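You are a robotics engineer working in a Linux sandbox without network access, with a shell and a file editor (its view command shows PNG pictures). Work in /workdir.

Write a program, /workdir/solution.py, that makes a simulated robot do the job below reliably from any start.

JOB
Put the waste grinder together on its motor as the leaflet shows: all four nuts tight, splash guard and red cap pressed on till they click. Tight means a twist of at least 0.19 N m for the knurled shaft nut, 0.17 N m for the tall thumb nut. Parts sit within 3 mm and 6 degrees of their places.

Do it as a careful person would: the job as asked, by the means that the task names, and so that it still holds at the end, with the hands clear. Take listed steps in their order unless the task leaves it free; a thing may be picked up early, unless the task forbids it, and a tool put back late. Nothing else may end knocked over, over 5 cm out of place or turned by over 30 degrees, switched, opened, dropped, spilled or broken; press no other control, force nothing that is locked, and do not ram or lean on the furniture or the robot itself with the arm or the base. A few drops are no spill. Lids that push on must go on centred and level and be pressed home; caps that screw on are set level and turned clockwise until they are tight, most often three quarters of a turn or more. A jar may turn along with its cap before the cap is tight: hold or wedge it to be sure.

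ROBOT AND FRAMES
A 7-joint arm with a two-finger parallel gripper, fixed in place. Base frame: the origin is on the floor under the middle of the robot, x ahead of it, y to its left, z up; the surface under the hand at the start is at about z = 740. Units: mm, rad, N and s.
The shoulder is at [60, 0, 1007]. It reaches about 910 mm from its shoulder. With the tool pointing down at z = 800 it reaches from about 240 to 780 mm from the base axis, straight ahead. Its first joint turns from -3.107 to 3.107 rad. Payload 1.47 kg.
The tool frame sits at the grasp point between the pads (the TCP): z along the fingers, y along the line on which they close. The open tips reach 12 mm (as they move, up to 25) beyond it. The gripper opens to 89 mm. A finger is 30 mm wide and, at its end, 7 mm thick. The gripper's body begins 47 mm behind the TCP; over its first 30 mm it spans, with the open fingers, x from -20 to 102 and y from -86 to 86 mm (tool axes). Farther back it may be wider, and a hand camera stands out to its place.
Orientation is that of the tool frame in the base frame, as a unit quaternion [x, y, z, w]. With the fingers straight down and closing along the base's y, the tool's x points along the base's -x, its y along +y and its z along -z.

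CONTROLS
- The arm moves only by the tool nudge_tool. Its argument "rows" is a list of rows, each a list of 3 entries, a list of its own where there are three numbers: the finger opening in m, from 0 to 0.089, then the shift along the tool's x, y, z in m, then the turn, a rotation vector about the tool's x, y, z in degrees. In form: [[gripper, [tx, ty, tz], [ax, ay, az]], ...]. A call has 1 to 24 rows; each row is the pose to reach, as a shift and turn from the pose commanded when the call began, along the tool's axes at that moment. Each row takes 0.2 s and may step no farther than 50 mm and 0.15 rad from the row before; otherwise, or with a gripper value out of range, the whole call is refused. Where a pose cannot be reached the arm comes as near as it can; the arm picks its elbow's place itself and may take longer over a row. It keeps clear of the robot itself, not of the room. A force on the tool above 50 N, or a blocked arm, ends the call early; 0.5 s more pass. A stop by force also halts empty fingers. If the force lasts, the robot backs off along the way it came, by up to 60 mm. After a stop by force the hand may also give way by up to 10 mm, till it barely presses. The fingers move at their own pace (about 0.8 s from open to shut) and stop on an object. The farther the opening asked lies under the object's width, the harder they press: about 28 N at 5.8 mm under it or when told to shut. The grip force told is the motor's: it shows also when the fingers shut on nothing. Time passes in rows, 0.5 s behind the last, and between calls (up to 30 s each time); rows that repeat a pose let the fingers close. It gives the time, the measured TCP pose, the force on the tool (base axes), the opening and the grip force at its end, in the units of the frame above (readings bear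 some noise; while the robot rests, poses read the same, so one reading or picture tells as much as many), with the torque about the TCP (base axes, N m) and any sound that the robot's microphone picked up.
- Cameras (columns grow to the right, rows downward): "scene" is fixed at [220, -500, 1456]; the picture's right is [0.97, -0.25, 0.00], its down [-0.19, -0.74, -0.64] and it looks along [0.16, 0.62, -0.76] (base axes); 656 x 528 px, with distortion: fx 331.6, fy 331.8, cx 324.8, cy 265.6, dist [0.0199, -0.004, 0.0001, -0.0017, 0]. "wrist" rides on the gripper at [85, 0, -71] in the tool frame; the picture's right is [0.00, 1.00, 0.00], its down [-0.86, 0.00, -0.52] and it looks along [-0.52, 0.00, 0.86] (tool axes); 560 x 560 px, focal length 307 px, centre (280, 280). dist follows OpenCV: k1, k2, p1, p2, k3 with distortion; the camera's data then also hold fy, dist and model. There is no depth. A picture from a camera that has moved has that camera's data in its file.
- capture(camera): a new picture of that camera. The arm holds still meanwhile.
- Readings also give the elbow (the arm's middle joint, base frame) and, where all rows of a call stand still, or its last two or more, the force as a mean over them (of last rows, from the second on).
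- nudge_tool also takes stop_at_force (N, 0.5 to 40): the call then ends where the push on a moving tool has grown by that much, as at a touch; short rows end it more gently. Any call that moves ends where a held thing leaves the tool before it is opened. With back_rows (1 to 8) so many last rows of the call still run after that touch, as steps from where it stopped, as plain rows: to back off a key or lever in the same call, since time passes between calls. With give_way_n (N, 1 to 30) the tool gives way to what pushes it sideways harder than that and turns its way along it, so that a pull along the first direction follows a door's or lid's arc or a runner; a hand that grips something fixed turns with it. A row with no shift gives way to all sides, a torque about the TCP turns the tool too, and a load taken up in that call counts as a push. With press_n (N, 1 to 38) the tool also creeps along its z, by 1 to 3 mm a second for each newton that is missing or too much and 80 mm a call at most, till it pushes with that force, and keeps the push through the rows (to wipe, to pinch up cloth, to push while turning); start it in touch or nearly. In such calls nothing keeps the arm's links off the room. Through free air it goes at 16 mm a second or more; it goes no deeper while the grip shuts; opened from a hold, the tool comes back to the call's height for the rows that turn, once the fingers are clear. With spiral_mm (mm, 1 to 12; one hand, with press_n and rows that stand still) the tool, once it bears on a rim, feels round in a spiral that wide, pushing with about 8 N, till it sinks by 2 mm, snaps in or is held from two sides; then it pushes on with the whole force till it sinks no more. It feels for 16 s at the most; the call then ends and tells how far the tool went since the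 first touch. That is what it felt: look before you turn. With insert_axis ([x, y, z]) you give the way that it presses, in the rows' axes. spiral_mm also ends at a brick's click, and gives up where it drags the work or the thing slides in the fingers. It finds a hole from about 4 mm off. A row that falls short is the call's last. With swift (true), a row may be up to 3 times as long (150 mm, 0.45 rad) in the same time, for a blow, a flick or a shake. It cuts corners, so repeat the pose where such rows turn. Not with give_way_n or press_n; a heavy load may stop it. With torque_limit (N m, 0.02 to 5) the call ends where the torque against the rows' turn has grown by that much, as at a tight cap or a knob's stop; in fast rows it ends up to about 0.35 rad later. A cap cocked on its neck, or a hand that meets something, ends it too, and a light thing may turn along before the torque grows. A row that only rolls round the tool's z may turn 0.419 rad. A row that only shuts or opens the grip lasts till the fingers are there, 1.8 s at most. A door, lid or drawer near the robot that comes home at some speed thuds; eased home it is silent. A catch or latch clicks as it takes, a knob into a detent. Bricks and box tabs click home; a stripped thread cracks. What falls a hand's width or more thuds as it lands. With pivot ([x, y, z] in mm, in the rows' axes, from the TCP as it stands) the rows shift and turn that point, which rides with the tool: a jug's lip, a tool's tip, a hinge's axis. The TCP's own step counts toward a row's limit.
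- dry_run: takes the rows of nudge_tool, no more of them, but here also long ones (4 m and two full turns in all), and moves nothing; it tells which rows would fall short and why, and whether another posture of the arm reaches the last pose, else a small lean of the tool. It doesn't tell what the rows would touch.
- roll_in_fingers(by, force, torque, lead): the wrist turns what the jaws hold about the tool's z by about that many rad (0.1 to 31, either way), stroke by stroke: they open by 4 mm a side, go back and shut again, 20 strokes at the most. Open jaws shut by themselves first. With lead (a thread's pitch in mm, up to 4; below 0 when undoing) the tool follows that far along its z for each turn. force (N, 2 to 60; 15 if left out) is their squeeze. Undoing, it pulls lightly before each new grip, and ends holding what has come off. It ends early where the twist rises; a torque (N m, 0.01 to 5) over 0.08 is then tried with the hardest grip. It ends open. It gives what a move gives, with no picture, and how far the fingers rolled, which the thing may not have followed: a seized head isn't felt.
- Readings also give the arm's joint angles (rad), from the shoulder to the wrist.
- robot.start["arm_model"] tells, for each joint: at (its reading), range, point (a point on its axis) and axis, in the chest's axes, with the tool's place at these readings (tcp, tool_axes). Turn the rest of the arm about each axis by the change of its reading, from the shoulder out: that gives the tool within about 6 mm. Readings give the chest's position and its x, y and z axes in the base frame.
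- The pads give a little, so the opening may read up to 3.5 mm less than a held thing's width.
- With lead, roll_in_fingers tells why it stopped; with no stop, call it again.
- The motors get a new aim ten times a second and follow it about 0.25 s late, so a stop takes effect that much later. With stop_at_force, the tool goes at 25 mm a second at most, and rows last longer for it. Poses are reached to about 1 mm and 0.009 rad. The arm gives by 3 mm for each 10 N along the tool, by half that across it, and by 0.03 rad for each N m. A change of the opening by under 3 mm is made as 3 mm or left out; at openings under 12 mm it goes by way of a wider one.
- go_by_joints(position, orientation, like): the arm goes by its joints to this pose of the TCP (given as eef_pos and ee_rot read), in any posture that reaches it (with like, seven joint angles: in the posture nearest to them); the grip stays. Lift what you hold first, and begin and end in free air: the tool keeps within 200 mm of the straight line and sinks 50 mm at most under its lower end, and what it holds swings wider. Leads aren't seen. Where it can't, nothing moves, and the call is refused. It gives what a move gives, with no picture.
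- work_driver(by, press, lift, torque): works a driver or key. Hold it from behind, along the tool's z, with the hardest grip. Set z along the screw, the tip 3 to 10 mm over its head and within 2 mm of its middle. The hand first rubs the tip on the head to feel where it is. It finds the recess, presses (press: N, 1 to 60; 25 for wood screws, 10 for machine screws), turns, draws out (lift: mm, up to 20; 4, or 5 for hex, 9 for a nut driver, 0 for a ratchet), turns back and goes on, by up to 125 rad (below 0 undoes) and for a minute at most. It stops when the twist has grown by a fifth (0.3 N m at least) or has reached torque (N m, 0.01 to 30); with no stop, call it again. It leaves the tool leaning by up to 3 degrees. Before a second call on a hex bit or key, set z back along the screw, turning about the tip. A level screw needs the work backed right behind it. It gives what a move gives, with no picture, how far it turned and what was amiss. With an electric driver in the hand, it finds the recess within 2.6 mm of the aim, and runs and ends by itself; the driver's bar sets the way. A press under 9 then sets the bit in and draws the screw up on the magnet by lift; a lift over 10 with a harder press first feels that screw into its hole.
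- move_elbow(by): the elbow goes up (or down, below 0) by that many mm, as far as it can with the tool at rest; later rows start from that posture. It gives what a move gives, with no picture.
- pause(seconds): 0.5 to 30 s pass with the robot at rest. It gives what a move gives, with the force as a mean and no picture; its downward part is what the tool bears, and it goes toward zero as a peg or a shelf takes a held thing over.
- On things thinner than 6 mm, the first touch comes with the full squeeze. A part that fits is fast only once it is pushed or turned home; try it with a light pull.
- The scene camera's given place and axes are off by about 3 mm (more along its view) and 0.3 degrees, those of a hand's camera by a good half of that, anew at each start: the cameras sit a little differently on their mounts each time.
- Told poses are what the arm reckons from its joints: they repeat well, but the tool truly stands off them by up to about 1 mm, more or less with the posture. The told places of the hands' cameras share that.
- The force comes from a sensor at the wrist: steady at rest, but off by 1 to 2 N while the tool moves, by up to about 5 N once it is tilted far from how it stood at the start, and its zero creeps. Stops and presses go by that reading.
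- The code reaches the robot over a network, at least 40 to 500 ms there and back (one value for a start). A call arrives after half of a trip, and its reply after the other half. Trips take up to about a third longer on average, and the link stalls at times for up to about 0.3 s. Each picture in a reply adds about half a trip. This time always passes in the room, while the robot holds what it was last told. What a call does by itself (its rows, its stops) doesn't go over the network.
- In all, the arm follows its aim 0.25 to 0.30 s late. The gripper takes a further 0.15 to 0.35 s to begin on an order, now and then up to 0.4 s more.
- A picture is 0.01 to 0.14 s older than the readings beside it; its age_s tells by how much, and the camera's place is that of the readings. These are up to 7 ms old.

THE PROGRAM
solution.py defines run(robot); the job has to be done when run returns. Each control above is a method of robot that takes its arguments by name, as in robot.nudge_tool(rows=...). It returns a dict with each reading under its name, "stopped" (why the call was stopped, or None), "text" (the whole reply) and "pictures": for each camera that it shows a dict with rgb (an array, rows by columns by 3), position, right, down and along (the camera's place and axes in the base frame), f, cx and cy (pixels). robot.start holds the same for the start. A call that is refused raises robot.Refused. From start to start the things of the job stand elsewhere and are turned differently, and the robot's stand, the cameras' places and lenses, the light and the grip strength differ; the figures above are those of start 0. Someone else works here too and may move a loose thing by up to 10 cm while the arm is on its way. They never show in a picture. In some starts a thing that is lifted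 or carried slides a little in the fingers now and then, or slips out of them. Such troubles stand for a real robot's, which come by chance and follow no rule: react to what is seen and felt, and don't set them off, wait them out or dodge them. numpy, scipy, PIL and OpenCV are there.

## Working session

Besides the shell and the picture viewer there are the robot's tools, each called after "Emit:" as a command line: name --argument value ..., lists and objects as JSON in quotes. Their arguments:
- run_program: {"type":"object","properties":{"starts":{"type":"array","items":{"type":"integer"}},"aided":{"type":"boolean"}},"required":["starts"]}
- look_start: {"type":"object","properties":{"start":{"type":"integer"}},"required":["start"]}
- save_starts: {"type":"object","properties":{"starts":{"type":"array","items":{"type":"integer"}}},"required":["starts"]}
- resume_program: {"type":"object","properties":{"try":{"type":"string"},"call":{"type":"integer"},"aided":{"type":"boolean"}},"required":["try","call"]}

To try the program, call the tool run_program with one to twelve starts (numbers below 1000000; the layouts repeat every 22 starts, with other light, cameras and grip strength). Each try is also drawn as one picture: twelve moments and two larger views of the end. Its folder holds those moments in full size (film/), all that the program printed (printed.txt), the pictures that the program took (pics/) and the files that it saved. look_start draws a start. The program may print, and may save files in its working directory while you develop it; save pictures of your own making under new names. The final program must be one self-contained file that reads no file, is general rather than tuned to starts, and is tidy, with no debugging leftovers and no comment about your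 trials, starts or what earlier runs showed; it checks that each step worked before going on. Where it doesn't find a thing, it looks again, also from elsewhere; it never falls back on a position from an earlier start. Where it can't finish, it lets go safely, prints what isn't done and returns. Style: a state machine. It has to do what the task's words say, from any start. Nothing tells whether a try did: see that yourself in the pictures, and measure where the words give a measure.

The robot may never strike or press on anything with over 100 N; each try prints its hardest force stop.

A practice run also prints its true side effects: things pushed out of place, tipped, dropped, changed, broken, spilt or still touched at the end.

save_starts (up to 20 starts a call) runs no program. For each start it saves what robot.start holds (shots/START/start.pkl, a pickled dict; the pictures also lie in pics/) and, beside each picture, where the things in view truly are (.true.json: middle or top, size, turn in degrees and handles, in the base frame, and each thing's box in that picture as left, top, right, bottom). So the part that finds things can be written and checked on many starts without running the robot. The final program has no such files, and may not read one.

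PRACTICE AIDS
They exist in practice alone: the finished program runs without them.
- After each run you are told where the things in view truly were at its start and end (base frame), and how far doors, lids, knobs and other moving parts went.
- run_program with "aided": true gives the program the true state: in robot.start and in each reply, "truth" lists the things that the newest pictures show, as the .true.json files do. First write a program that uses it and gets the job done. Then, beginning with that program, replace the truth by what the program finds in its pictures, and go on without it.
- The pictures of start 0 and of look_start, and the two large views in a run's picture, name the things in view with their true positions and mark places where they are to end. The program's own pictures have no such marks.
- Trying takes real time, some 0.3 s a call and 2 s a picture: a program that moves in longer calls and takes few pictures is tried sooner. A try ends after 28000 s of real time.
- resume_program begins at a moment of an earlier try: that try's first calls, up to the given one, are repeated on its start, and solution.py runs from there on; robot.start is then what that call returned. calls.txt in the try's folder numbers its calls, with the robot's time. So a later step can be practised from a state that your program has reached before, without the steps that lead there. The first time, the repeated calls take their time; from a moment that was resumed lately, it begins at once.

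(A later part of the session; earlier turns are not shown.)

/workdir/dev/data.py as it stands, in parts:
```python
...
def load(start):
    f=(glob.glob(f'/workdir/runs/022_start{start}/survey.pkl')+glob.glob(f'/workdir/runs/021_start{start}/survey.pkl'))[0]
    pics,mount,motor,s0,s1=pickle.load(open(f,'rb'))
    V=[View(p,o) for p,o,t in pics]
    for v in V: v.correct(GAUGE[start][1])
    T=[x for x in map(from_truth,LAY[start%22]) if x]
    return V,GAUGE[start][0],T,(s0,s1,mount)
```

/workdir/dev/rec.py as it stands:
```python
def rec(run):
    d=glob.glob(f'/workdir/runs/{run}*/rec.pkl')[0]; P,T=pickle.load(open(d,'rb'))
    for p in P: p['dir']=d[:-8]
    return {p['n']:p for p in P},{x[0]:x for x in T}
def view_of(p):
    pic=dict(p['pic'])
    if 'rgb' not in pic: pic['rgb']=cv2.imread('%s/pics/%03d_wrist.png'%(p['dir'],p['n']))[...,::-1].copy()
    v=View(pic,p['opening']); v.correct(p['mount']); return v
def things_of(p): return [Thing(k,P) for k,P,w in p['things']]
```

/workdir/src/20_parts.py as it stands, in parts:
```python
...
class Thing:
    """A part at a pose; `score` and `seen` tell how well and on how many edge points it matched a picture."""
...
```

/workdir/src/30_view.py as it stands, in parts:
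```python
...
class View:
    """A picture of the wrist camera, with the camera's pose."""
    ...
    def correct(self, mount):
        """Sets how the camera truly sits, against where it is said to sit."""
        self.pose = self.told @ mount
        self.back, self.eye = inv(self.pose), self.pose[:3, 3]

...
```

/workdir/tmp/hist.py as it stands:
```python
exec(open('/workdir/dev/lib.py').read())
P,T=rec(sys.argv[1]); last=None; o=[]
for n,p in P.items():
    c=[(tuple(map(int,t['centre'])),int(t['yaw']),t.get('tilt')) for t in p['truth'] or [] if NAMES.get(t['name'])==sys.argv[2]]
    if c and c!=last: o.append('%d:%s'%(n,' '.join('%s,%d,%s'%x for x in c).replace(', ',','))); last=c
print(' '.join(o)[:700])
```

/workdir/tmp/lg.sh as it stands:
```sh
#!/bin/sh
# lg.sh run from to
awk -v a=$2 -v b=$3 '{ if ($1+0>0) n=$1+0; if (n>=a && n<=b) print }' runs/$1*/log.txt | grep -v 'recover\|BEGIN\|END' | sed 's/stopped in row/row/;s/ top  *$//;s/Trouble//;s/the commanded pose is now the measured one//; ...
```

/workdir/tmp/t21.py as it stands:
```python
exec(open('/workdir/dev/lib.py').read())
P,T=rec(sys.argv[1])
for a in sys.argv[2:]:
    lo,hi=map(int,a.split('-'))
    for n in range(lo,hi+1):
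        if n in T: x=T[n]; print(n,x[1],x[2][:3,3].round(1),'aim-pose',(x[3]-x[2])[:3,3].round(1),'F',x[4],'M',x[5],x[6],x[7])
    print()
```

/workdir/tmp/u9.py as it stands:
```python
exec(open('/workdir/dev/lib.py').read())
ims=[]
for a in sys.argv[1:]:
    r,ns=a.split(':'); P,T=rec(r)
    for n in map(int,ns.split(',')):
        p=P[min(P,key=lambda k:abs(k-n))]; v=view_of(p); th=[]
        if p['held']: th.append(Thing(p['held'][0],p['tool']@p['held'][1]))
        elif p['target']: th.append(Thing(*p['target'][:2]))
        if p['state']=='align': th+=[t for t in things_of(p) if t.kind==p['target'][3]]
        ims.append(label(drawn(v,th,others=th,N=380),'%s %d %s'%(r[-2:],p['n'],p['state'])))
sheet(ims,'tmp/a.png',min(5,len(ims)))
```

```bash
cd /workdir && for s in 47 50 52 53 55 56 57 58 59 60 61 64; do echo "== $s"; tmp/lg.sh 029_start$s 0 2000 | awk '/plan ==/{on=($0 ~ /-> holder/)} on' | grep 'align\|seat\|went\|check' | sed 's/the tool went since the first touch//;s/| row.*//' | cut -c1-110; done
```

```text
== 47
== 50
== 52
 330 align ERR[0.7 -1.0 -0.1] | base 0.24/240 [0.8 0.5 -0.1] ERR[-3.5 2.6 0.0] yaw-1.1 
 > 334 : [-2.1, -0.5, -14.2] 
 332 seat n5 over -0.8 dxy [1.9 2.6] F [0.6 0.2 0.8] 
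 339 check 0.41/88 [-3.1 3. 0 ] ERR[-1.4 4.7 0.3] 
 532 align ERR[0.5 -0.4 -1.6] tilt1 | base 0.35/86 [-2.4 -2.7 0.3] ERR[-1.4 -1.2 0.0] yaw0.1 
 534 seat n1 over -1.7 dxy [-0.2 -0.5] F [0.8 -0.4 1. ] 
 537 check 0.56/87 [-1.2 -0.4 0 ] ERR[-0.1 -1.1 0.3] 
 659 align ERR[1.1 -0.7 0.6] tilt1 | base 0.72/99 [0 -1.3 -1.1] ERR[0.9 -1.3 -0.0] yaw-1.0 
 661 seat n1 over 0.4 dxy [0.3 -0.3] F [0.6 0.1 1. ] 
 664 check 0.65/76 [-0.5 0.8 0 ] ERR[0.4 -0.1 0.3] 
== 53
 273 align ERR[0.2 0.1 0.6] | base 0.77/49 [-0.7 -2.7 -0.8] ERR[1.3 1.8 0.0] yaw-0.8 
 275 seat n1 over -0.0 dxy [-0.2 -0.4] F [1.1 0.8 0.2] 
 278 check 0.54/87 [-1.1 -0.3 0 ] ERR[0.5 0.7 0.3] 
 399 align ERR[0.4 0.7 -0.4] tilt1 | base 0.79/46 [0.6 -1.5 -1.4] ERR[1.5 1.8 0.0] yaw-0.4 
 401 seat n1 over -0.5 dxy [0.2 -0.6] F [1.2 0.7 0.3] 
 404 check 0.53/87 [-1.5 -0.3 0 ] ERR[0.5 -0.3 0.3] 
 514 align ERR[0.0 0.5 -0.1] tilt1 | base 0.71/36 [0.9 0.4 -2.2] ERR[-0.0 0.6 0.0] yaw-1.2 
 516 seat n1 over -0.1 dxy [0.4 -0.2] F [0.1 -0.2 -1.1] 
 519 check 0.65/77 [-0.6 -1. 0 ] ERR[0.2 0.1 0.3] 
== 55
 397 align ERR[-0.3 0.8 1.3] tilt1 | base 0.54/183 [0 -1.2 -0.1] ERR[0.4 0.4 -0.0] yaw0.2 
 399 seat n1 over 0.4 dxy [-0.2 0 ] F [-0.2 -0.3 0 ] 
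 402 check 0.68/88 [-0.1 0 0 ] ERR[-0.5 0.9 0.3] 
 554 align ERR[-0.6 0.7 1.3] tilt1 | base 0.48/176 [-0.4 -0.5 0.3] ERR[1.1 0.5 -0.0] yaw0.6 
 556 seat n1 over 0.5 dxy [0.1 0.3] F [-0.8 0.4 0.7] 
 559 check 0.58/105 [-0.5 0.5 0 ] ERR[-0.9 1.0 0.3] 
 700 align ERR[-0.8 0.2 1.7] tilt1 | base 0.68/89 [-0.6 -0.2 0.2] ERR[0.7 0.2 -0.0] yaw0.7 
 702 seat n1 over 1.6 dxy [-0.1 -0.4] F [-1.9 0.5 0.1] 
 705 check 0.74/69 [-1.2 -0.8 0 ] ERR[-1.3 0.4 0.3] 
== 56
 283 align ERR[0.7 -0.2 0.0] tilt1 | base 0.61/241 [-1.7 -2.9 0.5] ERR[1.9 0.8 -0.0] yaw0.7 
 285 seat n1 over -0.1 dxy [0.3 -0.2] F [0.2 -0.3 1.2] 
 288 check 0.73/105 [-0.3 -1.3 0 ] ERR[1.8 -0.5 0.3] 
 386 align ERR[-0.0 0.5 0.0] | base 0.72/51 [2.7 0 -0.6] ERR[-0.1 1.7 -0.0] yaw0.1 
 388 seat n1 over -0.5 dxy [0.1 -0.5] F [0.1 -0.2 1.4] 
 391 check 0.56/87 [-1.2 -1.1 0 ] ERR[0.8 -0.5 0.3] 
 490 align ERR[0.3 0.0 -0.7] tilt1 | base 0.71/53 [1.4 -0.7 -0.5] ERR[0.4 1.3 -0.0] yaw-0.8 
 492 seat n1 over -1.0 dxy [0.5 -0.3] F [0.2 -0.2 1.4] 
 495 check 0.59/92 [-0.9 -0.8 0 ] ERR[0.8 0.4 0.3] 
== 57
 416 align ERR[0.5 -2.4 4.1] tilt5 | base 0.48/241 [-2.2 -4.3 0.9] ERR[1.8 0.3 -0.0] yaw0.8 
 > 420 : [2.1, -2.2, -12.0] 
 > 423 : [3.8, -2.2, -3.0]
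 418 seat TROUBLE ('the thumb nut does not go onto its seat') open 24.9 sq 27.5 F [0.4 0 1.4]
 473 align ERR[0.7 -0.4 0.5] tilt1 | base 0.37/150 [-0.8 2.5 1.2] ERR[-2.8 4.8 -0.0] yaw-0.0 
 > 477 : [-1.0, -1.9, -14.2] 
 475 seat n5 over 0.2 dxy [2.7 1.3] F [0.2 -0.6 1.2] 
 482 check 0.41/88 [0.8 1.2 0 ] ERR[-3.2 0.9 0.3] 
 620 align TROUBLE ('the holder is not where it was') open 24.9 sq 27.8 F [0.9 -0.7 -0.2]
 676 align ERR[1.2 0.1 0.1] tilt2 | base 0.47/39 [0.8 -0.1 -0.1] ERR[-12.4 5.3 -0.0] yaw-0.1 
 678 seat n1 over -0.2 dxy [0.5 0.2] F [0.8 -0.9 0.8] 
 681 check 0.48/87 [-0.5 -0.6 0 ] ERR[1.1 -0.2 0.3] 
 785 align ERR[-0.6 -0.5 0.4] | base 0.26/95 [-1.1 -2.6 -0.5] ERR[-9.5 6.5 -0.0] yaw-0.5 
 787 seat n1 over -0.4 dxy [0.3 -0.1] F [0.8 -0.7 1.1] 
 790 check 0.54/92 [-0.5 0.6 0 ] ERR[0.6 0.2 0.3] 
== 58
 375 align ERR[0.5 0.7 0.6] tilt1 | base 0.42/199 [-0.1 -2.3 -2.3] ERR[1.3 1.7 -0.0] yaw-1.9 
 > 379 : [3.1, -2.0, -0.1]
 377 seat n5 over 0.2 dxy [-0.6 3.3] F [-1.2 0 2.4] 
 384 check 0.53/76 [-1.4 3. 0 ] ERR[-2.5 2.5 0.3] 
 490 align ERR[-0.6 0.9 -1.1] tilt1 | base 0.60/101 [-1.8 -0.4 1. ] ERR[-0.2 1.6 -0.0] yaw0.0 
 492 seat n1 over -1.2 dxy [0.2 0.5] F [1.4 0.3 1.1] 
 495 check 0.59/87 [-0.8 0.1 0 ] ERR[-0.5 0.7 0.3] 
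 616 align ERR[0.0 0.6 -0.2] tilt1 | base 0.69/32 [-1.3 0.4 -0.6] ERR[0.4 0.4 -0.0] yaw-0.6 
 618 seat n1 over 0.0 dxy [-0.4 0.6] F [-3.4 -0.6 1.1] 
 621 check 0.67/81 [-0.8 0.7 0 ] ERR[0.6 1.0 0.3] 
== 59
 391 align ERR[0.5 -0.0 -0.1] tilt1 | base 0.68/26 [-2.2 -0.8 -0.2] ERR[-0.5 -0.5 0.0] yaw-0.3 
 393 seat n1 over 0.1 dxy [0.5 -0.3] F [0.6 1.1 2. ] 
 396 check 0.75/81 [-0.3 0.6 0 ] ERR[0.0 -0.8 0.3] 
 506 align ERR[-0.0 0.1 0.6] tilt1 | base 0.66/36 [0.6 0.6 1.8] ERR[-0.3 -0.3 0.0] yaw0.8 
 508 seat n1 over 0.2 dxy [0.1 0.2] F [0.2 1. 1.9] 
 511 check 0.66/87 [-1.6 1.1 0 ] ERR[1.0 -0.9 0.3] 
 674 align ERR[0.2 -0.3 -0.1] tilt1 | base 0.70/59 [1. 1. 0.9] ERR[-0.5 0.2 0.0] yaw-0.1 
 676 seat n1 over 0.1 dxy [0 0] F [0.8 0.7 1.4] 
 679 check 0.76/76 [-0.3 1.3 0 ] ERR[1.0 -0.2 0.3] 
== 60
 368 align ERR[0.1 -0.2 0.9] | base 0.69/141 [-1. -1.4 0.3] ERR[0.2 -0.3 0.0] yaw0.4 
 370 seat n1 over 0.6 dxy [-0.2 -0.4] F [0.3 -1.2 0.5] 
 373 check 0.85/59 [-1. -0.4 0 ] ERR[-0.8 0.3 0.3] 
 480 align ERR[-0.5 0.2 1.3] | base 0.58/101 [0.9 -0.5 -0.6] ERR[-0.0 0.7 0.0] yaw-0.2 
 482 seat n1 over 0.4 dxy [0.1 0 ] F [0.1 1.4 1.2] 
 485 check 0.59/89 [-1.6 0.4 0 ] ERR[0.3 0.4 0.3] 
 588 align ERR[0.3 0.0 0.0] tilt1 | base 0.59/101 [1.2 -0.1 0 ] ERR[-0.8 0.6 0.0] yaw-0.1 
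 590 seat n1 over -0.7 dxy [0.8 0.2] F [0.2 1. 1.6] 
 593 check 0.57/92 [-0.5 0.3 0 ] ERR[-0.5 0.3 0.3] 
== 61
 416 align ERR[0.1 1.0 0.5] tilt1 | base 0.46/115 [0.1 -6.5 -0.4] ERR[2.4 2.7 0.0] yaw0.1 
 > 420 : [-0.5, 0.8, -9.9] 
 > 423 : [-4.8, 1.9, -0.8]
 418 seat TROUBLE ('the thumb nut does not go onto its seat') open 24.4 sq 28.0 F [-0.5 1.8 3.2]
== 64
 307 align ERR[0.6 0.2 0.3] | base 0.44/161 [-0.8 -3.9 0.3] ERR[2.9 1.5 0.0] yaw0.6 
 > 311 : [0.5, -3.0, -10.8] 
 > 314 : [1.4, -5.3, -2.7]
 309 seat n8 over -0.3 dxy [2.2 8.7] F [0 0.4 2. ] 
 319 check TROUBLE ('the thumb nut is not where it was put') open 34.4 sq 0.0 F [-0.5 0.4 0.5]
 440 align ERR[0.2 -0.1 -1.3] tilt1 | base 0.58/36 [-0.4 0.1 0.7] ERR[1.0 -0.7 0.0] yaw0.5 
 442 seat n1 over -1.7 dxy [0.6 0.1] F [-0.8 1. 1.3] 
 445 check 0.55/87 [-0.3 -0.5 0 ] ERR[-0.1 -0.3 0.3] 
 551 align ERR[0.5 -0.2 0.3] | base 0.64/46 [-1. -0.7 1.1] ERR[0.9 -0.5 0.0] yaw1.0 
 553 seat n1 over 0.1 dxy [0.7 0.1] F [-1.2 1. 1. ] 
 556 check 0.64/77 [-0.6 0.5 0 ] ERR[1.2 0.6 0.3] 
```

```bash
cd /workdir && python3 tmp/u9.py 029_start61:416 029_start57:416,473 029_start64:307 029_start52:330 029_start58:375 029_start56:283 029_start53:273 029_start59:391 029_start60:368; cat dev/lib.py; cat src/30_view.py
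```

```text
import glob,pickle,sys,time
exec(''.join(open(f).read() for f in sorted(glob.glob('/workdir/src/*.py'))))
exec(open('/workdir/dev/aid.py').read())
np.set_printoptions(precision=2,suppress=True,linewidth=170)
LAY=pickle.load(open('/workdir/tmp/lay.pkl','rb'))
exec(open('/workdir/dev/rec.py').read())


# ---------------------------------------------------------------- pictures

CAMERA = np.array([[0, -0.856, -0.517, 85.0], [1, 0, 0, 0], [0, -0.517, 0.856, -70.3], [0, 0, 0, 1]])
RAY_STEPS = np.r_[0.6, 1.3, 2:20:1.5, 20:170:4.0]


def knuckle_angle(opening):
    """How far the links that carry the fingers are swung out."""
    return math.asin((opening / 2 - 9) / 55)


def tip_reach(opening):
    """How far the fingertips stand beyond the TCP; they swing out as the fingers close."""
    return 55 * math.cos(knuckle_angle(opening)) - 29.7


def in_sight(points, solids, eye):
    """Which points the solids don't hide from `eye`."""
    rays = points[:, None] + unit(eye - points)[:, None] * RAY_STEPS[:, None]
    return np.all([solid.distance(rays).min(1) > -0.001 for solid in solids], 0)


def outline(solids, eye):
    """Points and tangents of the edges that show from `eye`."""
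    points, tangents = map(np.vstack, zip(*(solid.edges(eye) for solid in solids)))
    shown = in_sight(points, solids, eye)
    return points[shown], tangents[shown]


class View:
    """A picture of the wrist camera, with the camera's pose."""

    def __init__(self, picture, opening):
        self.rgb = picture["rgb"]
        self.focus, self.centre = picture["f"], np.array([picture["cx"], picture["cy"]])
        self.told = shift(*picture["position"])
        axes = np.array([picture["right"], picture["down"], picture["along"]])
        self.told[:3, :3] = Rotation.from_matrix(axes.T).as_matrix()
        self.smooth = cv2.GaussianBlur(self.rgb.astype(np.float32), (0, 0), 0.7)
        self.free = self.beside_fingers(opening)
        self.correct(np.eye(4))

    def correct(self, mount):
        """Sets how the camera truly sits, against where it is said to sit."""
        self.pose = self.told @ mount
        self.back, self.eye = inv(self.pose), self.pose[:3, 3]

    @cached_property
    def field(self):
        return cv2.GaussianBlur(edge_field(self.smooth, self.free), (0, 0), 1.0)

    def beside_fingers(self, opening):
        free = np.ones(self.rgb.shape[:2], np.uint8)
        free[505:] = 0
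        blocks = [(15, 0, 6.5, 18, 0), (15, 0, 13, 45, 16), (18, 2, 20, 62, 40), (18, 0, 55, 85, 58)]
        for side in (1, -1):
            for half, inner, outer, far, near in blocks:
                corners = np.array([[x, side * (opening / 2 + y), tip_reach(opening) - z]
                                    for x in (half, -half) for y in (inner, outer) for z in (far, near)])
                local = apply(inv(CAMERA), corners)
                pixels = self.centre + self.focus * local[:, :2] / local[:, 2:]
                cv2.fillConvexPoly(free, cv2.convexHull(pixels.astype(np.int32)), 0)
        return cv2.erode(free, np.ones((13, 13), np.uint8), borderValue=0)

    def beside(self, things, level):
        """The pixels in which neither the fingers nor the things hide what lies at a level over the table."""
        free = self.free.copy()
        for thing in things:
            for solid in thing.solids:
                points = apply(thing.pose, solid.edges(solid.middle)[0])
                if points[:, 2].max() > TABLE + min(level - 2, 12) and apply(self.back, points)[:, 2].min() > 10:
                    cv2.fillConvexPoly(free, cv2.convexHull(self.project(points).astype(np.int32)), 0)
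        return free

    def project(self, points):
        local = points @ self.back[:3, :3].T + self.back[:3, 3]
        return self.centre + self.focus * local[..., :2] / np.maximum(local[..., 2:], 1e-3)

    def on_plane(self, pixels, z):
        """Where the pixels' rays meet the level plane at height z."""
        pixels = np.asarray(pixels, float)
        rays = np.concatenate([(pixels - self.centre) / self.focus, np.ones(pixels.shape[:-1] + (1,))], -1)
        rays = rays @ self.pose[:3, :3].T
        return self.eye + rays * (z - self.eye[2]) / np.minimum(rays[..., 2:], -1e-3)

    @staticmethod
    def sample(image, pixels):
        pixels = np.clip(pixels, -9, 9999).astype(np.float32)
        grid = pixels.reshape(len(pixels), -1, 2)
        values = cv2.remap(image, grid[..., 0], grid[..., 1], cv2.INTER_LINEAR)
        return values.reshape(pixels.shape[:-1] + image.shape[2:])

    def colour(self, points):
        """The logarithm of the middling colour at the points, or None if few of them show."""
        pixels = self.project(points)
        pixels = pixels[self.sample(self.free, pixels) > 0]
        return np.log(np.median(self.sample(self.smooth, pixels), 0) + 3) if len(pixels) > 4 else None

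    def match(self, points, tangents, window):
        """The nearest clear edge across each model edge: its pixel, its normal and its weight."""
        pixels = self.project(points)
        along = unit(self.project(points + 0.1 * tangents) - pixels)
        normals = along[:, ::-1] * [-1, 1]
        steps = np.arange(-window - 1.5, window + 1.6, 0.5)
        probes = pixels[:, None] + normals[:, None] * steps[:, None]
        shade = sum(self.sample(self.smooth, probes + along[:, None] * k) for k in (-1.5, 0, 1.5)) / 3
        slope = np.linalg.norm(shade[:, 2:] - shade[:, :-2], axis=2) / (shade[:, 1:-1].mean(2) + 25)
        left, middle, right, steps = slope[:, :-2], slope[:, 1:-1], slope[:, 2:], steps[2:-2]
        merit = np.sqrt(middle) * (middle >= left) * (middle > right) * np.exp(-0.5 * (steps / (0.6 * window)) ** 2)
        best = np.arange(len(points)), merit.argmax(1)
        left, middle, right = left[best], middle[best], right[best]
        offset = steps[best[1]] + np.clip(0.25 * (left - right) / np.minimum(left - 2 * middle + right, -1e-6), -1, 1)
        weights = np.clip((middle - 0.02) / 0.08, 0, 1) * (merit[best] > 0)
        return pixels + normals * offset[:, None], normals, weights

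    def edges_of(self, thing, others=()):
        """The thing's edges that this picture can show, in its own frame."""
        if not self.sample(self.free, self.project(thing.skin)).any():
            return np.zeros((2, 0, 3))
        points, tangents = outline(thing.solids, apply(inv(thing.pose), self.eye[None])[0])
        placed = apply(thing.pose, points)
        shown = self.sample(self.free, self.project(placed)) > 0
        middle, size = thing.bounds
        for other in others:
            centre, radius = other.bounds
            if np.linalg.norm(np.cross(centre - middle, unit(self.eye - middle))) > radius + size or not shown.any():
                continue
            back = inv(other.pose)
            shown[shown] = in_sight(apply(back, placed[shown]), other.solids, apply(back, self.eye[None])[0])
        return points[shown], tangents[shown]


# ---------------------------------------------------------------- fitting models to pictures

LEVEL = np.eye(4)
ON_TABLE = (30, 30, 0.03, 1e-4, 1e-4, 0.5)
MOUNT_SLACK = (1.5, 1.5, 1.5, 0.004, 0.004, 0.004)


def fit(thing, views, slack=ON_TABLE, window=8.0, others=(), axes=LEVEL, mount=None):
    """The thing, moved till its edges lie on those in the views, with the share of them that match.

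    `slack` tells how far it may shift along and turn about `axes`. With `mount`, the camera's seat is
    fitted as well, in place.
    """
    if thing.kind in ROUND and not thing.lying and axes is LEVEL:
        slack = (*slack[:5], 1e-4)
    frame = axes.copy()
    frame[:3, 3] = thing.bounds[0]
    prior = np.r_[slack, MOUNT_SLACK if mount is not None else [1e-6] * 6] ** -2.0 * 0.3
    moved, seat = replace(thing, score=0.0, seen=0), np.zeros(6) if mount is None else untwist(mount)
    total, edges = np.r_[np.zeros(6), seat], []
    for k, width in enumerate(np.r_[np.geomspace(window, 1.5, 6), 1.5]):
        for view in views if mount is not None else ():
            view.correct(mount)
        if k in (0, 3):
            edges = [(view, *view.edges_of(moved, others)) for view in views]
            edges = [each for each in edges if len(each[1]) > 5]
        if not edges:
            return moved
        slopes, misses, weights = map(np.concatenate, zip(*(misfit(*each, moved.pose, frame, width) for each in edges)))
        step = np.zeros(12)
        for _ in range(4):
            trust = weights / (1 + ((misses + slopes @ step) / (0.3 * width)) ** 2)
            step = -np.linalg.solve(slopes.T @ (slopes * trust[:, None]) + np.diag(prior),
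                                    slopes.T @ (trust * misses) + prior * total)
        total += step
        moved.pose = frame @ twist(total[:6]) @ inv(frame) @ thing.pose
        if mount is not None:
            mount[:] = twist(total[6:])
    moved.score = float(np.mean(weights * np.exp(-0.5 * (misses / 0.8) ** 2)))
    moved.seen = len(weights)
    return moved


def misfit(view, points, tangents, pose, frame, window):
    """How each edge point's miss changes with the thing's and the camera's pose; the misses; their weights."""
    points = apply(pose, points)
    found, normals, weights = view.match(points, tangents @ pose[:3, :3].T, window)
    local = apply(view.back, points)
    depth = np.maximum(local[:, 2:], 1.0)
    pull = np.c_[normals, -(normals * local[:, :2]).sum(1, keepdims=True) / depth] * view.focus / depth
    turned = pull @ view.pose[:3, :3].T @ frame[:3, :3]
    slopes = np.c_[turned, np.cross(apply(inv(frame), points), turned), -pull, -np.cross(local, pull)]
    return slopes, ((view.project(points) - found) * normals).sum(1), weights[ WARN:0@0.240] global loadsave.cpp:275 findDecoder imread_('/workdir/runs/029_start57/pics/416_wrist.png'): can't open/read file: check file path/integrity
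Traceback (most recent call last):
  File "/workdir/tmp/u9.py", line 6, in <module>
    p=P[min(P,key=lambda k:abs(k-n))]; v=view_of(p); th=[]
                                         ~~~~~~~^^^
  File "<string>", line 7, in view_of
TypeError: 'NoneType' object is not subscriptable
```

View /workdir/tmp/a.png

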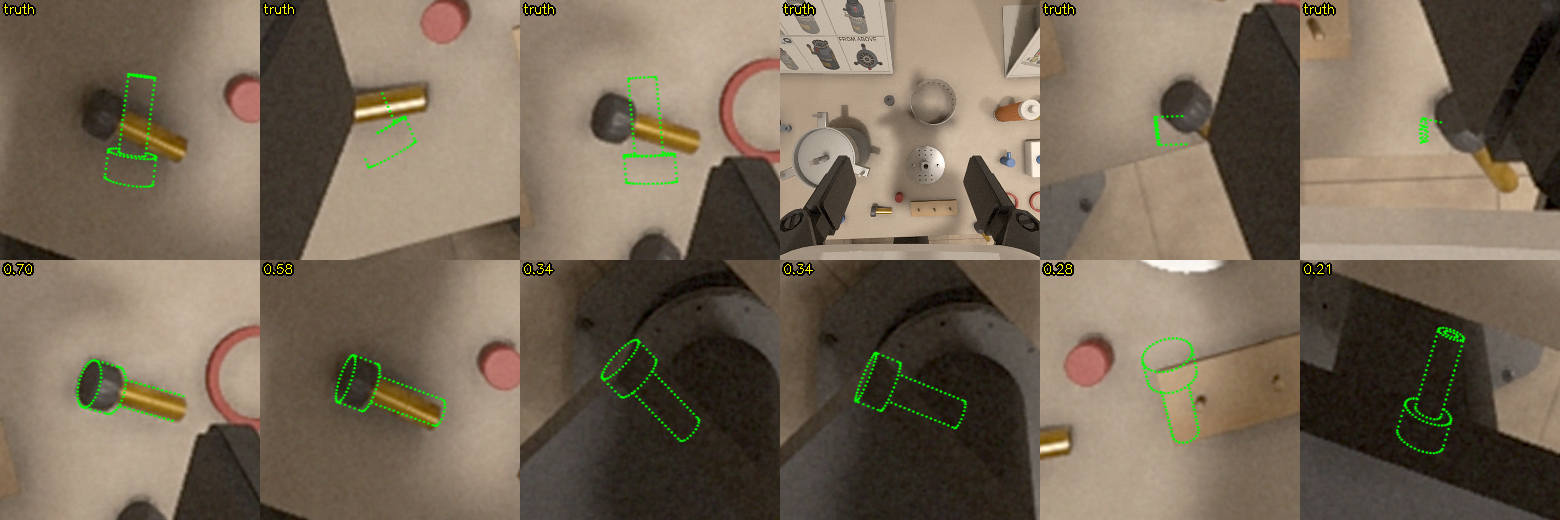

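```bash
cd /workdir && cat dev/rec.py; ls runs/029_start57/pics | sed -n '1,12p'; grep -c . runs/029_start57/calls.txt; sed -n '1,14p' runs/029_start57/calls.txt | cut -c1-100; grep -i refus runs/029_start57/calls.txt | cut -c1-120
```

```text
def rec(run):
    d=glob.glob(f'/workdir/runs/{run}*/rec.pkl')[0]; P,T=pickle.load(open(d,'rb'))
    for p in P: p['dir']=d[:-8]
    return {p['n']:p for p in P},{x[0]:x for x in T}
def view_of(p):
    pic=dict(p['pic'])
    if 'rgb' not in pic: pic['rgb']=cv2.imread('%s/pics/%03d_wrist.png'%(p['dir'],p['n']))[...,::-1].copy()
    v=View(pic,p['opening']); v.correct(p['mount']); return v
def things_of(p): return [Thing(k,P) for k,P,w in p['things']]
000_scene.json
000_scene.png
000_wrist.json
000_wrist.png
003_wrist.json
003_wrist.png
006_wrist.json
006_wrist.png
009_wrist.json
009_wrist.png
011_wrist.json
011_wrist.png
948
1 2.2 s nudge_tool
2 3.5 s go_by_joints
3 3.6 s capture
4 6.1 s go_by_joints
5 6.1 s capture
6 12.8 s go_by_joints
7 12.8 s capture
8 15.3 s go_by_joints
9 15.4 s capture
10 22.6 s go_by_joints
11 22.7 s capture
12 25.9 s go_by_joints
13 25.9 s capture
14 29.1 s go_by_joints
```

```bash
cd /workdir && cat > dev/rec.py <<'E'
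def rec(run):
    d=glob.glob(f'/workdir/runs/{run}*/rec.pkl')[0]; P,T=pickle.load(open(d,'rb'))
    caps=[int(l.split()[0]) for l in open(d[:-8]+'/calls.txt') if 'capture' in l]
    for p,c in zip(P,caps[len(caps)-len(P):]): p['dir']=d[:-8]; p['file']=c
    return {p['n']:p for p in P},{x[0]:x for x in T}
def view_of(p):
    pic=dict(p['pic'])
    if 'rgb' not in pic: pic['rgb']=cv2.imread('%s/pics/%03d_wrist.png'%(p['dir'],p['file']))[...,::-1].copy()
    v=View(pic,p['opening']); v.correct(p['mount']); return v
def things_of(p): return [Thing(k,P) for k,P,w in p['things']]
E
sed -i 's/N=380/N=300/' tmp/u9.py
python3 tmp/u9.py 029_start61:416 029_start57:416,473 029_start64:307 029_start52:330 029_start58:375 029_start56:283 029_start53:273 029_start59:391 029_start60:368; grep -n "def drawn" -A22 dev/aid.py
```

```text
13:def drawn(view,things,size=None,N=280,others=(),focus=None):
14-    uv=[view.project(apply(t.pose,view.edges_of(t,[o for o in others if o is not t])[0])) for t in things]
15-    allp=np.vstack(uv+[np.zeros((0,2))])
16-    if size=='all' or not len(allp): c=np.array([280,280]);h=280
17-    else: c=(allp.max(0)+allp.min(0))/2; h=size or (allp.max(0)-allp.min(0)).max()/2+12
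18-    s=N/2/h; A=np.array([[s,0,N/2-c[0]*s],[0,s,N/2-c[1]*s]])
19-    im=cv2.warpAffine(view.rgb[...,::-1].copy(),A,(N,N),flags=cv2.INTER_CUBIC); im=(255*(im/255.)**.7).astype(np.uint8)
20-    for k,U in enumerate(uv):
21-        for p in U: cv2.circle(im,tuple(map(int,(A@[*p,1])*16)),10,[(0,255,0),(255,0,255),(0,255,255),(255,255,0)][k%4],-1,cv2.LINE_AA,4)
22-    return im
23-def sheet(ims,out,cols=5):
24-    ims=list(ims)
25-    while len(ims)%cols: ims.append(ims[0]*0)
26-    cv2.imwrite(out,np.vstack([np.hstack(ims[i:i+cols]) for i in range(0,len(ims),cols)]))
27-def label(im,s):
28-    cv2.putText(im,s,(3,13),0,.42,(0,0,0),3); cv2.putText(im,s,(3,13),0,.42,(0,255,255),1); return im[ WARN:0@0.219] global loadsave.cpp:275 findDecoder imread_('/workdir/runs/029_start57/pics/416_wrist.png'): can't open/read file: check file path/integrity
Traceback (most recent call last):
  File "/workdir/tmp/u9.py", line 6, in <module>
    p=P[min(P,key=lambda k:abs(k-n))]; v=view_of(p); th=[]
                                         ~~~~~~~^^^
  File "<string>", line 8, in view_of
TypeError: 'NoneType' object is not subscriptable
```

View /workdir/tmp/a.png

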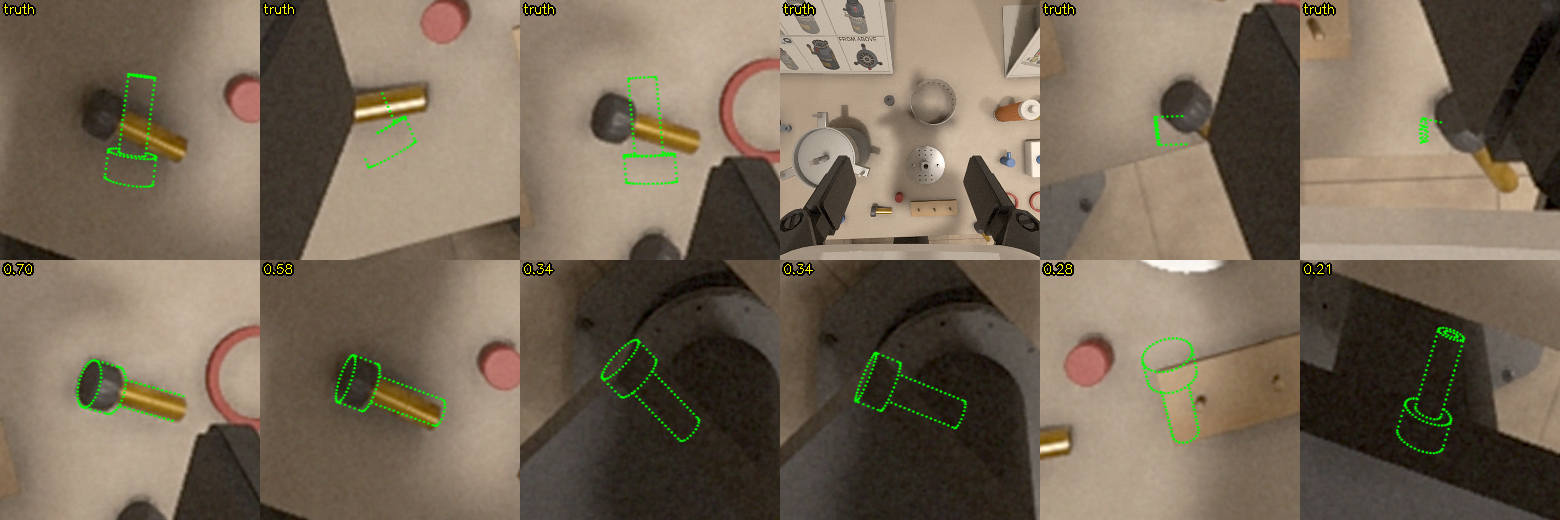

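```bash
cd /workdir && for s in 57 61 64 52; do ls runs/029_start$s/pics | grep png | wc -l; ls runs/029_start$s/pics | grep png | tail -2; grep -c capture runs/029_start$s/calls.txt; done; ls runs/029_start57/pics | grep 'png' | cut -c1-3 | tr '\n' ' '; df -h /workdir | tail -1
```

```text
153
986_wrist.png
995_wrist.png
151
212
716_wrist.png
718_wrist.png
210
131
929_wrist.png
939_wrist.png
129
124
866_wrist.png
876_wrist.png
122
000 000 003 006 009 011 014 016 019 022 024 026 029 031 033 035 038 040 044 047 053 055 057 060 062 064 066 069 071 076 079 082 084 087 089 091 093 095 097 100 100 104 107 115 121 126 128 138 144 148 151 159 162 164 166 168 170 172 174 177 180 183 192 198 202 204 214 220 224 226 236 241 246 248 259 341 346 348 358 363 368 370 379 401 403 405 407 409 411 413 415 417 420 422 432 441 446 448 458 479 481 483 485 487 489 491 493 495 499 502 506 508 518 528 532 534 544 653 657 660 670 689 692 694 696 698 700 702 704 706 709 711 730 735 739 741 751 825 829 831 841 846 850 852 864 944 948 950 958 981 984 986 995 /dev/vda        252G  7.0G   75G   9% /
```

```bash
cd /workdir && ls runs/029_start57/pics | grep '^100'; cat runs/029_start57/pics/003_wrist.json | head -c 400; cat > dev/rec.py <<'E'
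import json,os
def rec(run):
    d=glob.glob(f'/workdir/runs/{run}*/rec.pkl')[0]; P,T=pickle.load(open(d,'rb'))
    files=sorted(glob.glob(d[:-8]+'/pics/*_wrist.json'),key=lambda f:int(os.path.basename(f).split('_')[0]))[1:]
    for p in P: p['dir']=d[:-8]
    if len(files)==len(P):
        for p,f in zip(P,files): p['file']=f[:-4]+'png'
    else: print('files',len(files),'pics',len(P))
    return {p['n']:p for p in P},{x[0]:x for x in T}
def view_of(p):
    pic=dict(p['pic'])
    if 'rgb' not in pic: pic['rgb']=cv2.imread(p.get('file') or '%s/pics/%03d_wrist.png'%(p['dir'],p['n']))[...,::-1].copy()
    v=View(pic,p['opening']); v.correct(p['mount']); return v
def things_of(p): return [Thing(k,P) for k,P,w in p['things']]
E
rm tmp/a.png; python3 tmp/u9.py 029_start61:416 029_start57:416,473 029_start64:307 029_start52:330 029_start58:375 029_start56:283 029_start53:273 029_start59:391 029_start60:368
```

```text
1006_wrist.json
1006_wrist.png
100_wrist.json
100_wrist.png
{"position": [110.1, 88.4, 1306.8], "right": [-0.4982, 0.867, -0.0009], "down": [0.7418, 0.4268, 0.5173], "along": [0.4489, 0.257, -0.8559], "f": 307.1, "cx": 280.0, "cy": 280.0, "age_s": 0.047}
```

View /workdir/tmp/a.png

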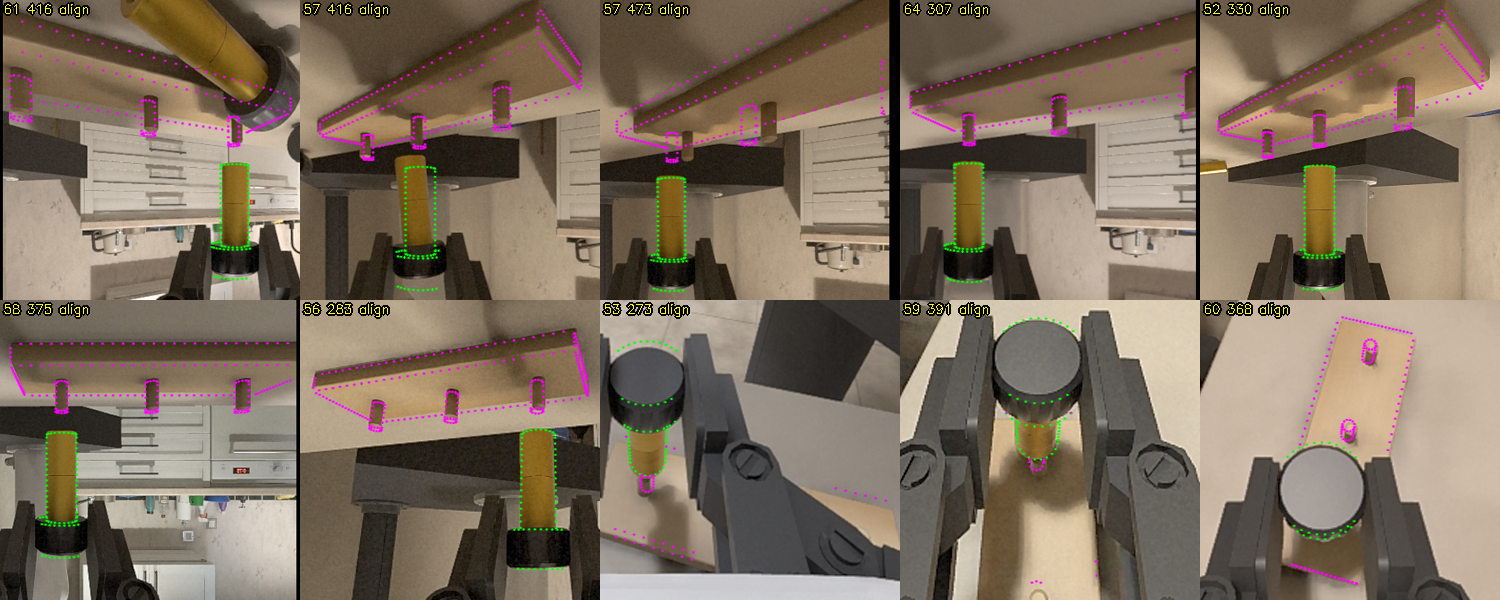

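```bash
cd /workdir && tmp/lg.sh 029_start47 118 200 | cut -c1-150; python3 tmp/t21.py 029_start47 160-170 | cut -c1-130; python3 tmp/hist.py 029_start47 plate;  for s in 50 52 53 55 56 57 58 59 60 61 64; do echo "== $s"; tmp/lg.sh 029_start$s 0 2000 | awk '/plan ==/{on=($0 ~ /lug -> plate/)} on' | grep 'align\|seat\|went\|check' | sed 's/the tool went since the first touch//;s/| row.*//' | cut -c1-125; done
```

```text
 119 align ERR[0.2 -0.4 -0.1] yaw-0.1 | base 0.57/388 [0.3 -0.3 0.3] ERR[1.5 0.0 -0.0] yaw0.3 
 121 seat n1 over 0.1 dxy [0.1 -0.3] F [0.2 -0.2 -2. ] 
 124 check 0.69/306 [-0.4 -0.4 0.1] ERR[0.5 -0.5 0.2] yaw-0.1 
 125 plan == lug -> plate cost 9.3 lean 0 j7 2.7 
 125 approach 0.79/86 off 1.5 ERR[0.4 0.3 -0.5] yaw-0.8
 131 grip open 16.1 sq 27.7 
 140 align ERR[0.8 0.3 0.3] tilt4 yaw-5.0 | base 0.63/188 [1.2 -0.6 0.1] ERR[1.0 0.7 0.2] yaw-0.1 
 142 seat n1 over -2.4 dxy [-0.8 -0.2] F [0.2 -0.2 1.3] 
 145 check 0.67/75 [-0.8 -1.3 6.3] ERR[0.1 0.7 0.5] yaw-5.1 
 146 plan == lug -> plate cost 12.9 lean 0 j7 -2.8 
 146 approach 0.77/77 off 1.3 ERR[-0.2 -0.1 -0.5] yaw0.4
 152 grip open 16.1 sq 27.9 
 160 align ERR[0.2 -0.2 0.1] tilt1 yaw-0.1 | base 0.66/302 [-2.1 0.7 -2. ] ERR[0.5 -0.5 0.2] yaw-0.0 
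 > 164 the tool went since the first touch: [1.5, -1.0, 0.0] | row 2: it sank and bears again, or is held from two sides; 
 > 168 the tool went since the first touch: [1.1, 1.2, -0.6]
 162 seat TROUBLE ('the lug does not go onto its seat') open 16.1 sq 28.3 F [0.1 0.8 1.3]
 178 survey hop71 rin64 gua73 hol75 thu72 thu69 thu69 cap79 sha78 lug67 lug67 lack [] 
 197 plan == lug -> plate cost 24.7 lean 0 j7 -2.7 
 197 approach 0.80/85 off 2.6 ERR[0.2 0.5 -0.5] yaw-0.0
161 279.1 [492.9 182.2 914.9] aim-pose [-0.7  2.4 -0.2] F [0. 0. 0.] M [-0.02  0.02  0.01] 16.1 28.1
162 280.7 [493.7 183.2 902.1] aim-pose [-0.9 -0.7 12.5] F [ 0.1 -0.3  1.2] M [0.04 0.03 0.01] 16.1 27.7
163 281.8 [493.7 183.2 902. ] aim-pose [0.  0.  0.1] F [0.  0.2 1.3] M [-0.03  0.01  0.01] 16.1 28.1
164 294.4 [495.1 182.3 901.5] aim-pose [-1.4  0.9  0.5] F [-0.3  0.5  1.6] M [-0.06 -0.01  0.  ] 16.1 26.8
165 295.2 [495.2 182.  902.2] aim-pose [-0.1  0.3 -0.7] F [-0.3 -0.1  0.6] M [-0.02 -0.01  0.  ] 16.1 27.8
166 296.3 [495.6 182.9 900.9] aim-pose [-0.5 -0.6  1.6] F [-0.2 -0.1  0.8] M [-0.01  0.01  0.  ] 16.1 27.9
167 297.4 [496.  182.8 900.6] aim-pose [-0.4  0.1  0.3] F [ 0.  -0.1  1. ] M [0.   0.04 0.  ] 16.1 27.6
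168 314.7 [496.8 183.8 899.7] aim-pose [-0.8 -1.   0.9] F [-4.8  1.   8.6] M [-0.03  0.15 -0.05] 16.1 27.8
169 315.5 [497.7 183.9 900. ] aim-pose [-0.9 -0.1 -0.3] F [-2.6  1.4  6. ] M [-0.01  0.1  -0.03] 16.1 27.6
170 316.6 [497.6 183.  900.1] aim-pose [-0.8  0.8  0.6] F [0.1 0.8 1.3] M [-0.01  0.04  0.  ] 16.1 28.3

3:(444,-57,748),-91,0 89:(445,-58,748),-90,0 119:(493,151,905),-87,0 124:(493,151,870),-87,0 145:(493,150,870),-89,0 180:(493,150,870),-97,0 230:(493,150,870),-93,0 363:(493,150,870),-104,0
== 50
 161 align ERR[0.1 0.7 0.0] yaw0.9 | base 0.60/191 [-0.2 0.1 -0.1] ERR[0.1 -0.2 0.2] yaw-0.2 
 163 seat n2 over -0.7 dxy [0.4 -0.3] F [0.1 1.7 0.6] 
 167 check 0.65/70 [-1. -0.9 -1.9] ERR[-0.7 -0.2 0.5] yaw-0.2 
 184 align ERR[0.1 0.5 0.1] yaw0.7 | base 0.56/302 [-0.1 -0.1 -1.5] ERR[0.2 -0.3 0.2] yaw0.3 
 186 seat n1 over -0.3 dxy [-0.7 0.6] F [0.2 0.5 1.6] 
 189 check 0.78/65 [0.3 0.9 -1.3] ERR[-0.9 0.2 0.4] yaw1.3 
== 52
 133 align ERR[0.6 -1.4 -0.7] yaw-1.6 | base 0.61/194 [1.1 -0.1 -0.4] ERR[-0.1 0.8 0.2] yaw-0.9 
 135 seat n1 over -0.5 dxy [-0.6 -0.8] F [0 -0.7 1. ] 
 138 check 0.66/72 [0 0 0.1] ERR[-0.5 -1.2 0.5] yaw-1.9 
 153 align ERR[-0.6 -0.4 -0.3] tilt1 yaw-0.9 | base 0.67/176 [-0.7 -0.2 -0.7] ERR[0.2 -1.0 0.2] yaw-0.6 
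 155 seat n1 over -1.3 dxy [-0.1 0.4] F [-0.2 0.2 2.2] 
 158 check 0.75/71 [-0.1 0.8 0.9] ERR[-0.9 -0.5 0.5] yaw-0.6 
== 53
 110 align ERR[-0.9 0.7 -0.4] tilt1 yaw0.8 | base 0.64/185 [0.5 -0.3 -0.4] ERR[-0.3 1.2 0.2] yaw0.2 
 112 seat n1 over -1.0 dxy [0.1 -0.7] F [0.2 0 1.5] 
 115 check 0.73/74 [-0.9 -0.4 -0.8] ERR[-0.5 0.4 0.5] yaw0.2 
 131 align ERR[0.5 -0.4 -0.2] yaw1.1 | base 0.58/173 [-0.9 0.4 -1.4] ERR[0.1 0.3 0.2] yaw0.8 
 133 seat n1 over -0.7 dxy [-0.1 1. ] F [-0.2 0 2. ] 
 136 check 0.70/71 [0.6 0.6 -0.8] ERR[0.0 0.2 0.5] yaw0.8 
== 55
 162 align ERR[-0.6 1.1 0.9] tilt1 yaw-0.1 | base 0.62/176 [-0.2 -0.7 0.4] ERR[-0.6 0.9 0.2] yaw0.5 
 164 seat n1 over -0.3 dxy [0.1 -0.2] F [-0.1 0 1. ] 
 167 check 0.68/74 [-0.4 0 1.2] ERR[-0.3 0.5 0.5] yaw0.5 
 183 align ERR[-0.2 0.9 -0.3] tilt2 yaw5.5 | base 0.62/317 [0.2 0.4 -0.5] ERR[-0.9 0.7 0.2] yaw-0.1 
 185 seat n1 over -1.4 dxy [-0.3 0.9] F [-1.1 -1. 4. ] 
 188 check 0.76/65 [-0.7 0.9 -5.8] ERR[-0.1 -0.4 0.4] yaw5.9 
 201 align ERR[0.3 1.0 -0.5] yaw-1.0 | base 0.65/312 [0.5 0 1.1] ERR[-0.3 1.1 0.1] yaw0.1 
 203 seat n1 over -0.5 dxy [0.4 0.6] F [-1. -0.5 1.8] 
 206 check 0.76/60 [0 0.5 -0.1] ERR[-1.0 0.5 0.4] yaw-0.9 
== 56
 107 align ERR[1.1 0.5 -0.1] yaw-0.2 | base 0.64/188 [0 -0.5 -0.1] ERR[-0.0 0.8 0.2] yaw-0.1 
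 109 seat n1 over -1.2 dxy [-0.5 -0.9] F [-0.5 0.2 1.5] 
 112 check 0.66/72 [-0.2 -0.3 1.6] ERR[0.5 0.7 0.5] yaw-0.1 
 125 align ERR[-1.1 1.1 0.2] yaw-0.3 | base 0.62/313 [-0.1 0 -1.6] ERR[0.1 1.7 0.2] yaw0.3 
 127 seat n1 over -0.5 dxy [-0.6 0.7] F [-0.4 0.7 1.8] 
 130 check 0.74/60 [-0.3 1. -0.1] ERR[-0.8 -0.2 0.4] yaw-0.7 
== 57
 186 align ERR[1.1 -1.2 0.6] yaw1.0 | base 0.57/320 [-1. 0.1 -0.3] ERR[1.2 -1.0 0.2] yaw-0.3 
 188 seat n1 over -1.3 dxy [0.4 -0.3] F [0.5 0 1.3] 
 191 check 0.70/60 [-0.3 -0.3 -1. ] ERR[0.7 -1.0 0.5] yaw0.7 
 206 align ERR[-0.6 0.5 -0.1] yaw0.7 | base 0.61/330 [1.2 -0.1 0.1] ERR[0.4 -0.1 0.2] yaw-0.2 
 208 seat n1 over -0.9 dxy [-0.6 0.8] F [0.3 0.3 0.9] 
 211 check 0.71/60 [-0.3 0.8 -2.8] ERR[0.2 -0.3 0.4] yaw0.8 
== 58
 151 align ERR[0.4 -0.0 0.2] yaw-0.1 | base 0.66/316 [0 -0.2 0 ] ERR[-0.3 0.0 0.2] yaw0.0 
 153 seat n1 over -0.7 dxy [-0.2 -0.8] F [0.2 0 0.8] 
 156 check 0.72/61 [-0.1 -0.7 -0.1] ERR[0.1 -0.2 0.4] yaw0.0 
 173 align ERR[0.6 0.6 -0.5] yaw2.0 | base 0.62/159 [-0.4 0.2 -0.9] ERR[-0.1 0.7 0.2] yaw0.1 
 175 seat n1 over -0.4 dxy [-0.1 0.8] F [-0.2 0.2 1.5] 
 178 check 0.72/71 [-0.7 0.9 -1.7] ERR[0.4 -0.8 0.4] yaw2.1 
== 59
 157 align ERR[-0.4 -0.6 -0.4] yaw0.7 | base 0.61/324 [-0.1 0.5 -0.3] ERR[0.5 0.4 0.2] yaw-0.7 
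 159 seat n1 over -0.8 dxy [-0.6 -1.2] F [-0.3 0.6 1.1] 
 162 check 0.75/61 [-0.2 -0.1 -0.5] ERR[-0.3 0.7 0.5] yaw0.3 
 199 align ERR[0.3 0.5 0.5] yaw0.4 | base 0.68/159 [-1. -0.7 -0.4] ERR[0.3 0.2 0.2] yaw-0.1 
 201 seat n1 over -0.4 dxy [-0.4 0.7] F [0 1. 1.2] 
 204 check 0.75/72 [-0.3 0.7 -0.5] ERR[-0.3 0.8 0.4] yaw-0.1 
== 60
 107 align ERR[0.9 -0.0 0.2] tilt2 yaw-7.9 | base 0.66/319 [0.1 -0.3 0 ] ERR[0.3 0.6 0.2] yaw0.0 
 109 seat n1 over -1.3 dxy [-0.3 -0.8] F [0.3 0 1. ] 
 112 check 0.73/65 [-0.6 -0.7 8.3] ERR[-0.3 0.4 0.4] yaw-8.0 
 128 align ERR[-0.1 -1.4 -0.3] tilt4 yaw9.2 | base 0.69/308 [-0.6 -0.1 -0.5] ERR[0.8 0.3 0.2] yaw0.6 
 > 132 : [0.7, 0.1, -0.1]
 > 135 : [2.1, 1.8, -0.2]
 130 seat TROUBLE ('the lug does not go onto its seat') open 15.5 sq 27.9 F [-1.2 1.4 1. ]
 175 align ERR[0.6 -0.6 0.0] tilt1 yaw-0.4 | base 0.43/354 [-1.1 0.2 -2.9] ERR[0.6 -0.6 0.1] yaw0.6 
 177 seat n1 over -1.6 dxy [0.6 -0.3] F [0.1 -0.1 0.9] 
 180 check 0.83/59 [-0.5 -0.2 1. ] ERR[0.5 -0.2 0.3] yaw-0.4 
 216 align ERR[-0.0 0.8 -0.2] yaw-0.3 | base 0.67/314 [1.4 0.4 -0.6] ERR[-0.7 0.1 0.0] yaw0.1 
 218 seat n1 over 0.0 dxy [-0.2 1.1] F [0.1 -0.1 1.3] 
 221 check 0.76/61 [0 -0.2 -0.4] ERR[-0.6 0.1 0.3] yaw0.1 
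== 61
 139 align ERR[0.4 -1.1 0.1] yaw-0.3 | base 0.67/305 [0 -0.3 0 ] ERR[-0.1 -1.0 0.2] yaw-0.2 
 141 seat n1 over -1.5 dxy [0.2 -0.4] F [-0.2 0.9 1.1] 
 144 check 0.71/61 [-0.3 -0.5 0.7] ERR[0.5 -1.1 0.5] yaw-0.2 
 159 align ERR[-0.4 -0.8 0.2] yaw1.0 | base 0.58/173 [-0.7 0.2 -1.4] ERR[0.3 -0.7 0.2] yaw-0.6 
 161 seat n1 over -0.5 dxy [-0.6 1.1] F [-0.3 1. 1.7] 
 164 check 0.68/70 [0.2 1.2 -1.8] ERR[-0.6 -1.5 0.5] yaw1.4 
== 64
 109 align ERR[0.1 -0.3 -0.3] yaw2.1 | base 0.61/337 [-0.4 -0.1 -0.1] ERR[1.0 -0.2 0.2] yaw-0.2 
 111 seat n1 over -0.7 dxy [0.2 0 ] F [0.5 0 1.6] 
 114 check 0.75/60 [-0.5 -0.8 -1. ] ERR[0.5 -0.3 0.5] yaw1.8 
 150 align ERR[-0.2 -0.3 0.2] yaw-1.3 | base 0.59/313 [0.6 0 -0.9] ERR[0.5 1.2 0.2] yaw-0.1 
 152 seat n1 over -0.4 dxy [0 1.1] F [-0.4 0 1.4] 
 155 check 0.71/60 [-0.7 0.4 0.4] ERR[-0.1 -0.5 0.4] yaw-1.1 
```

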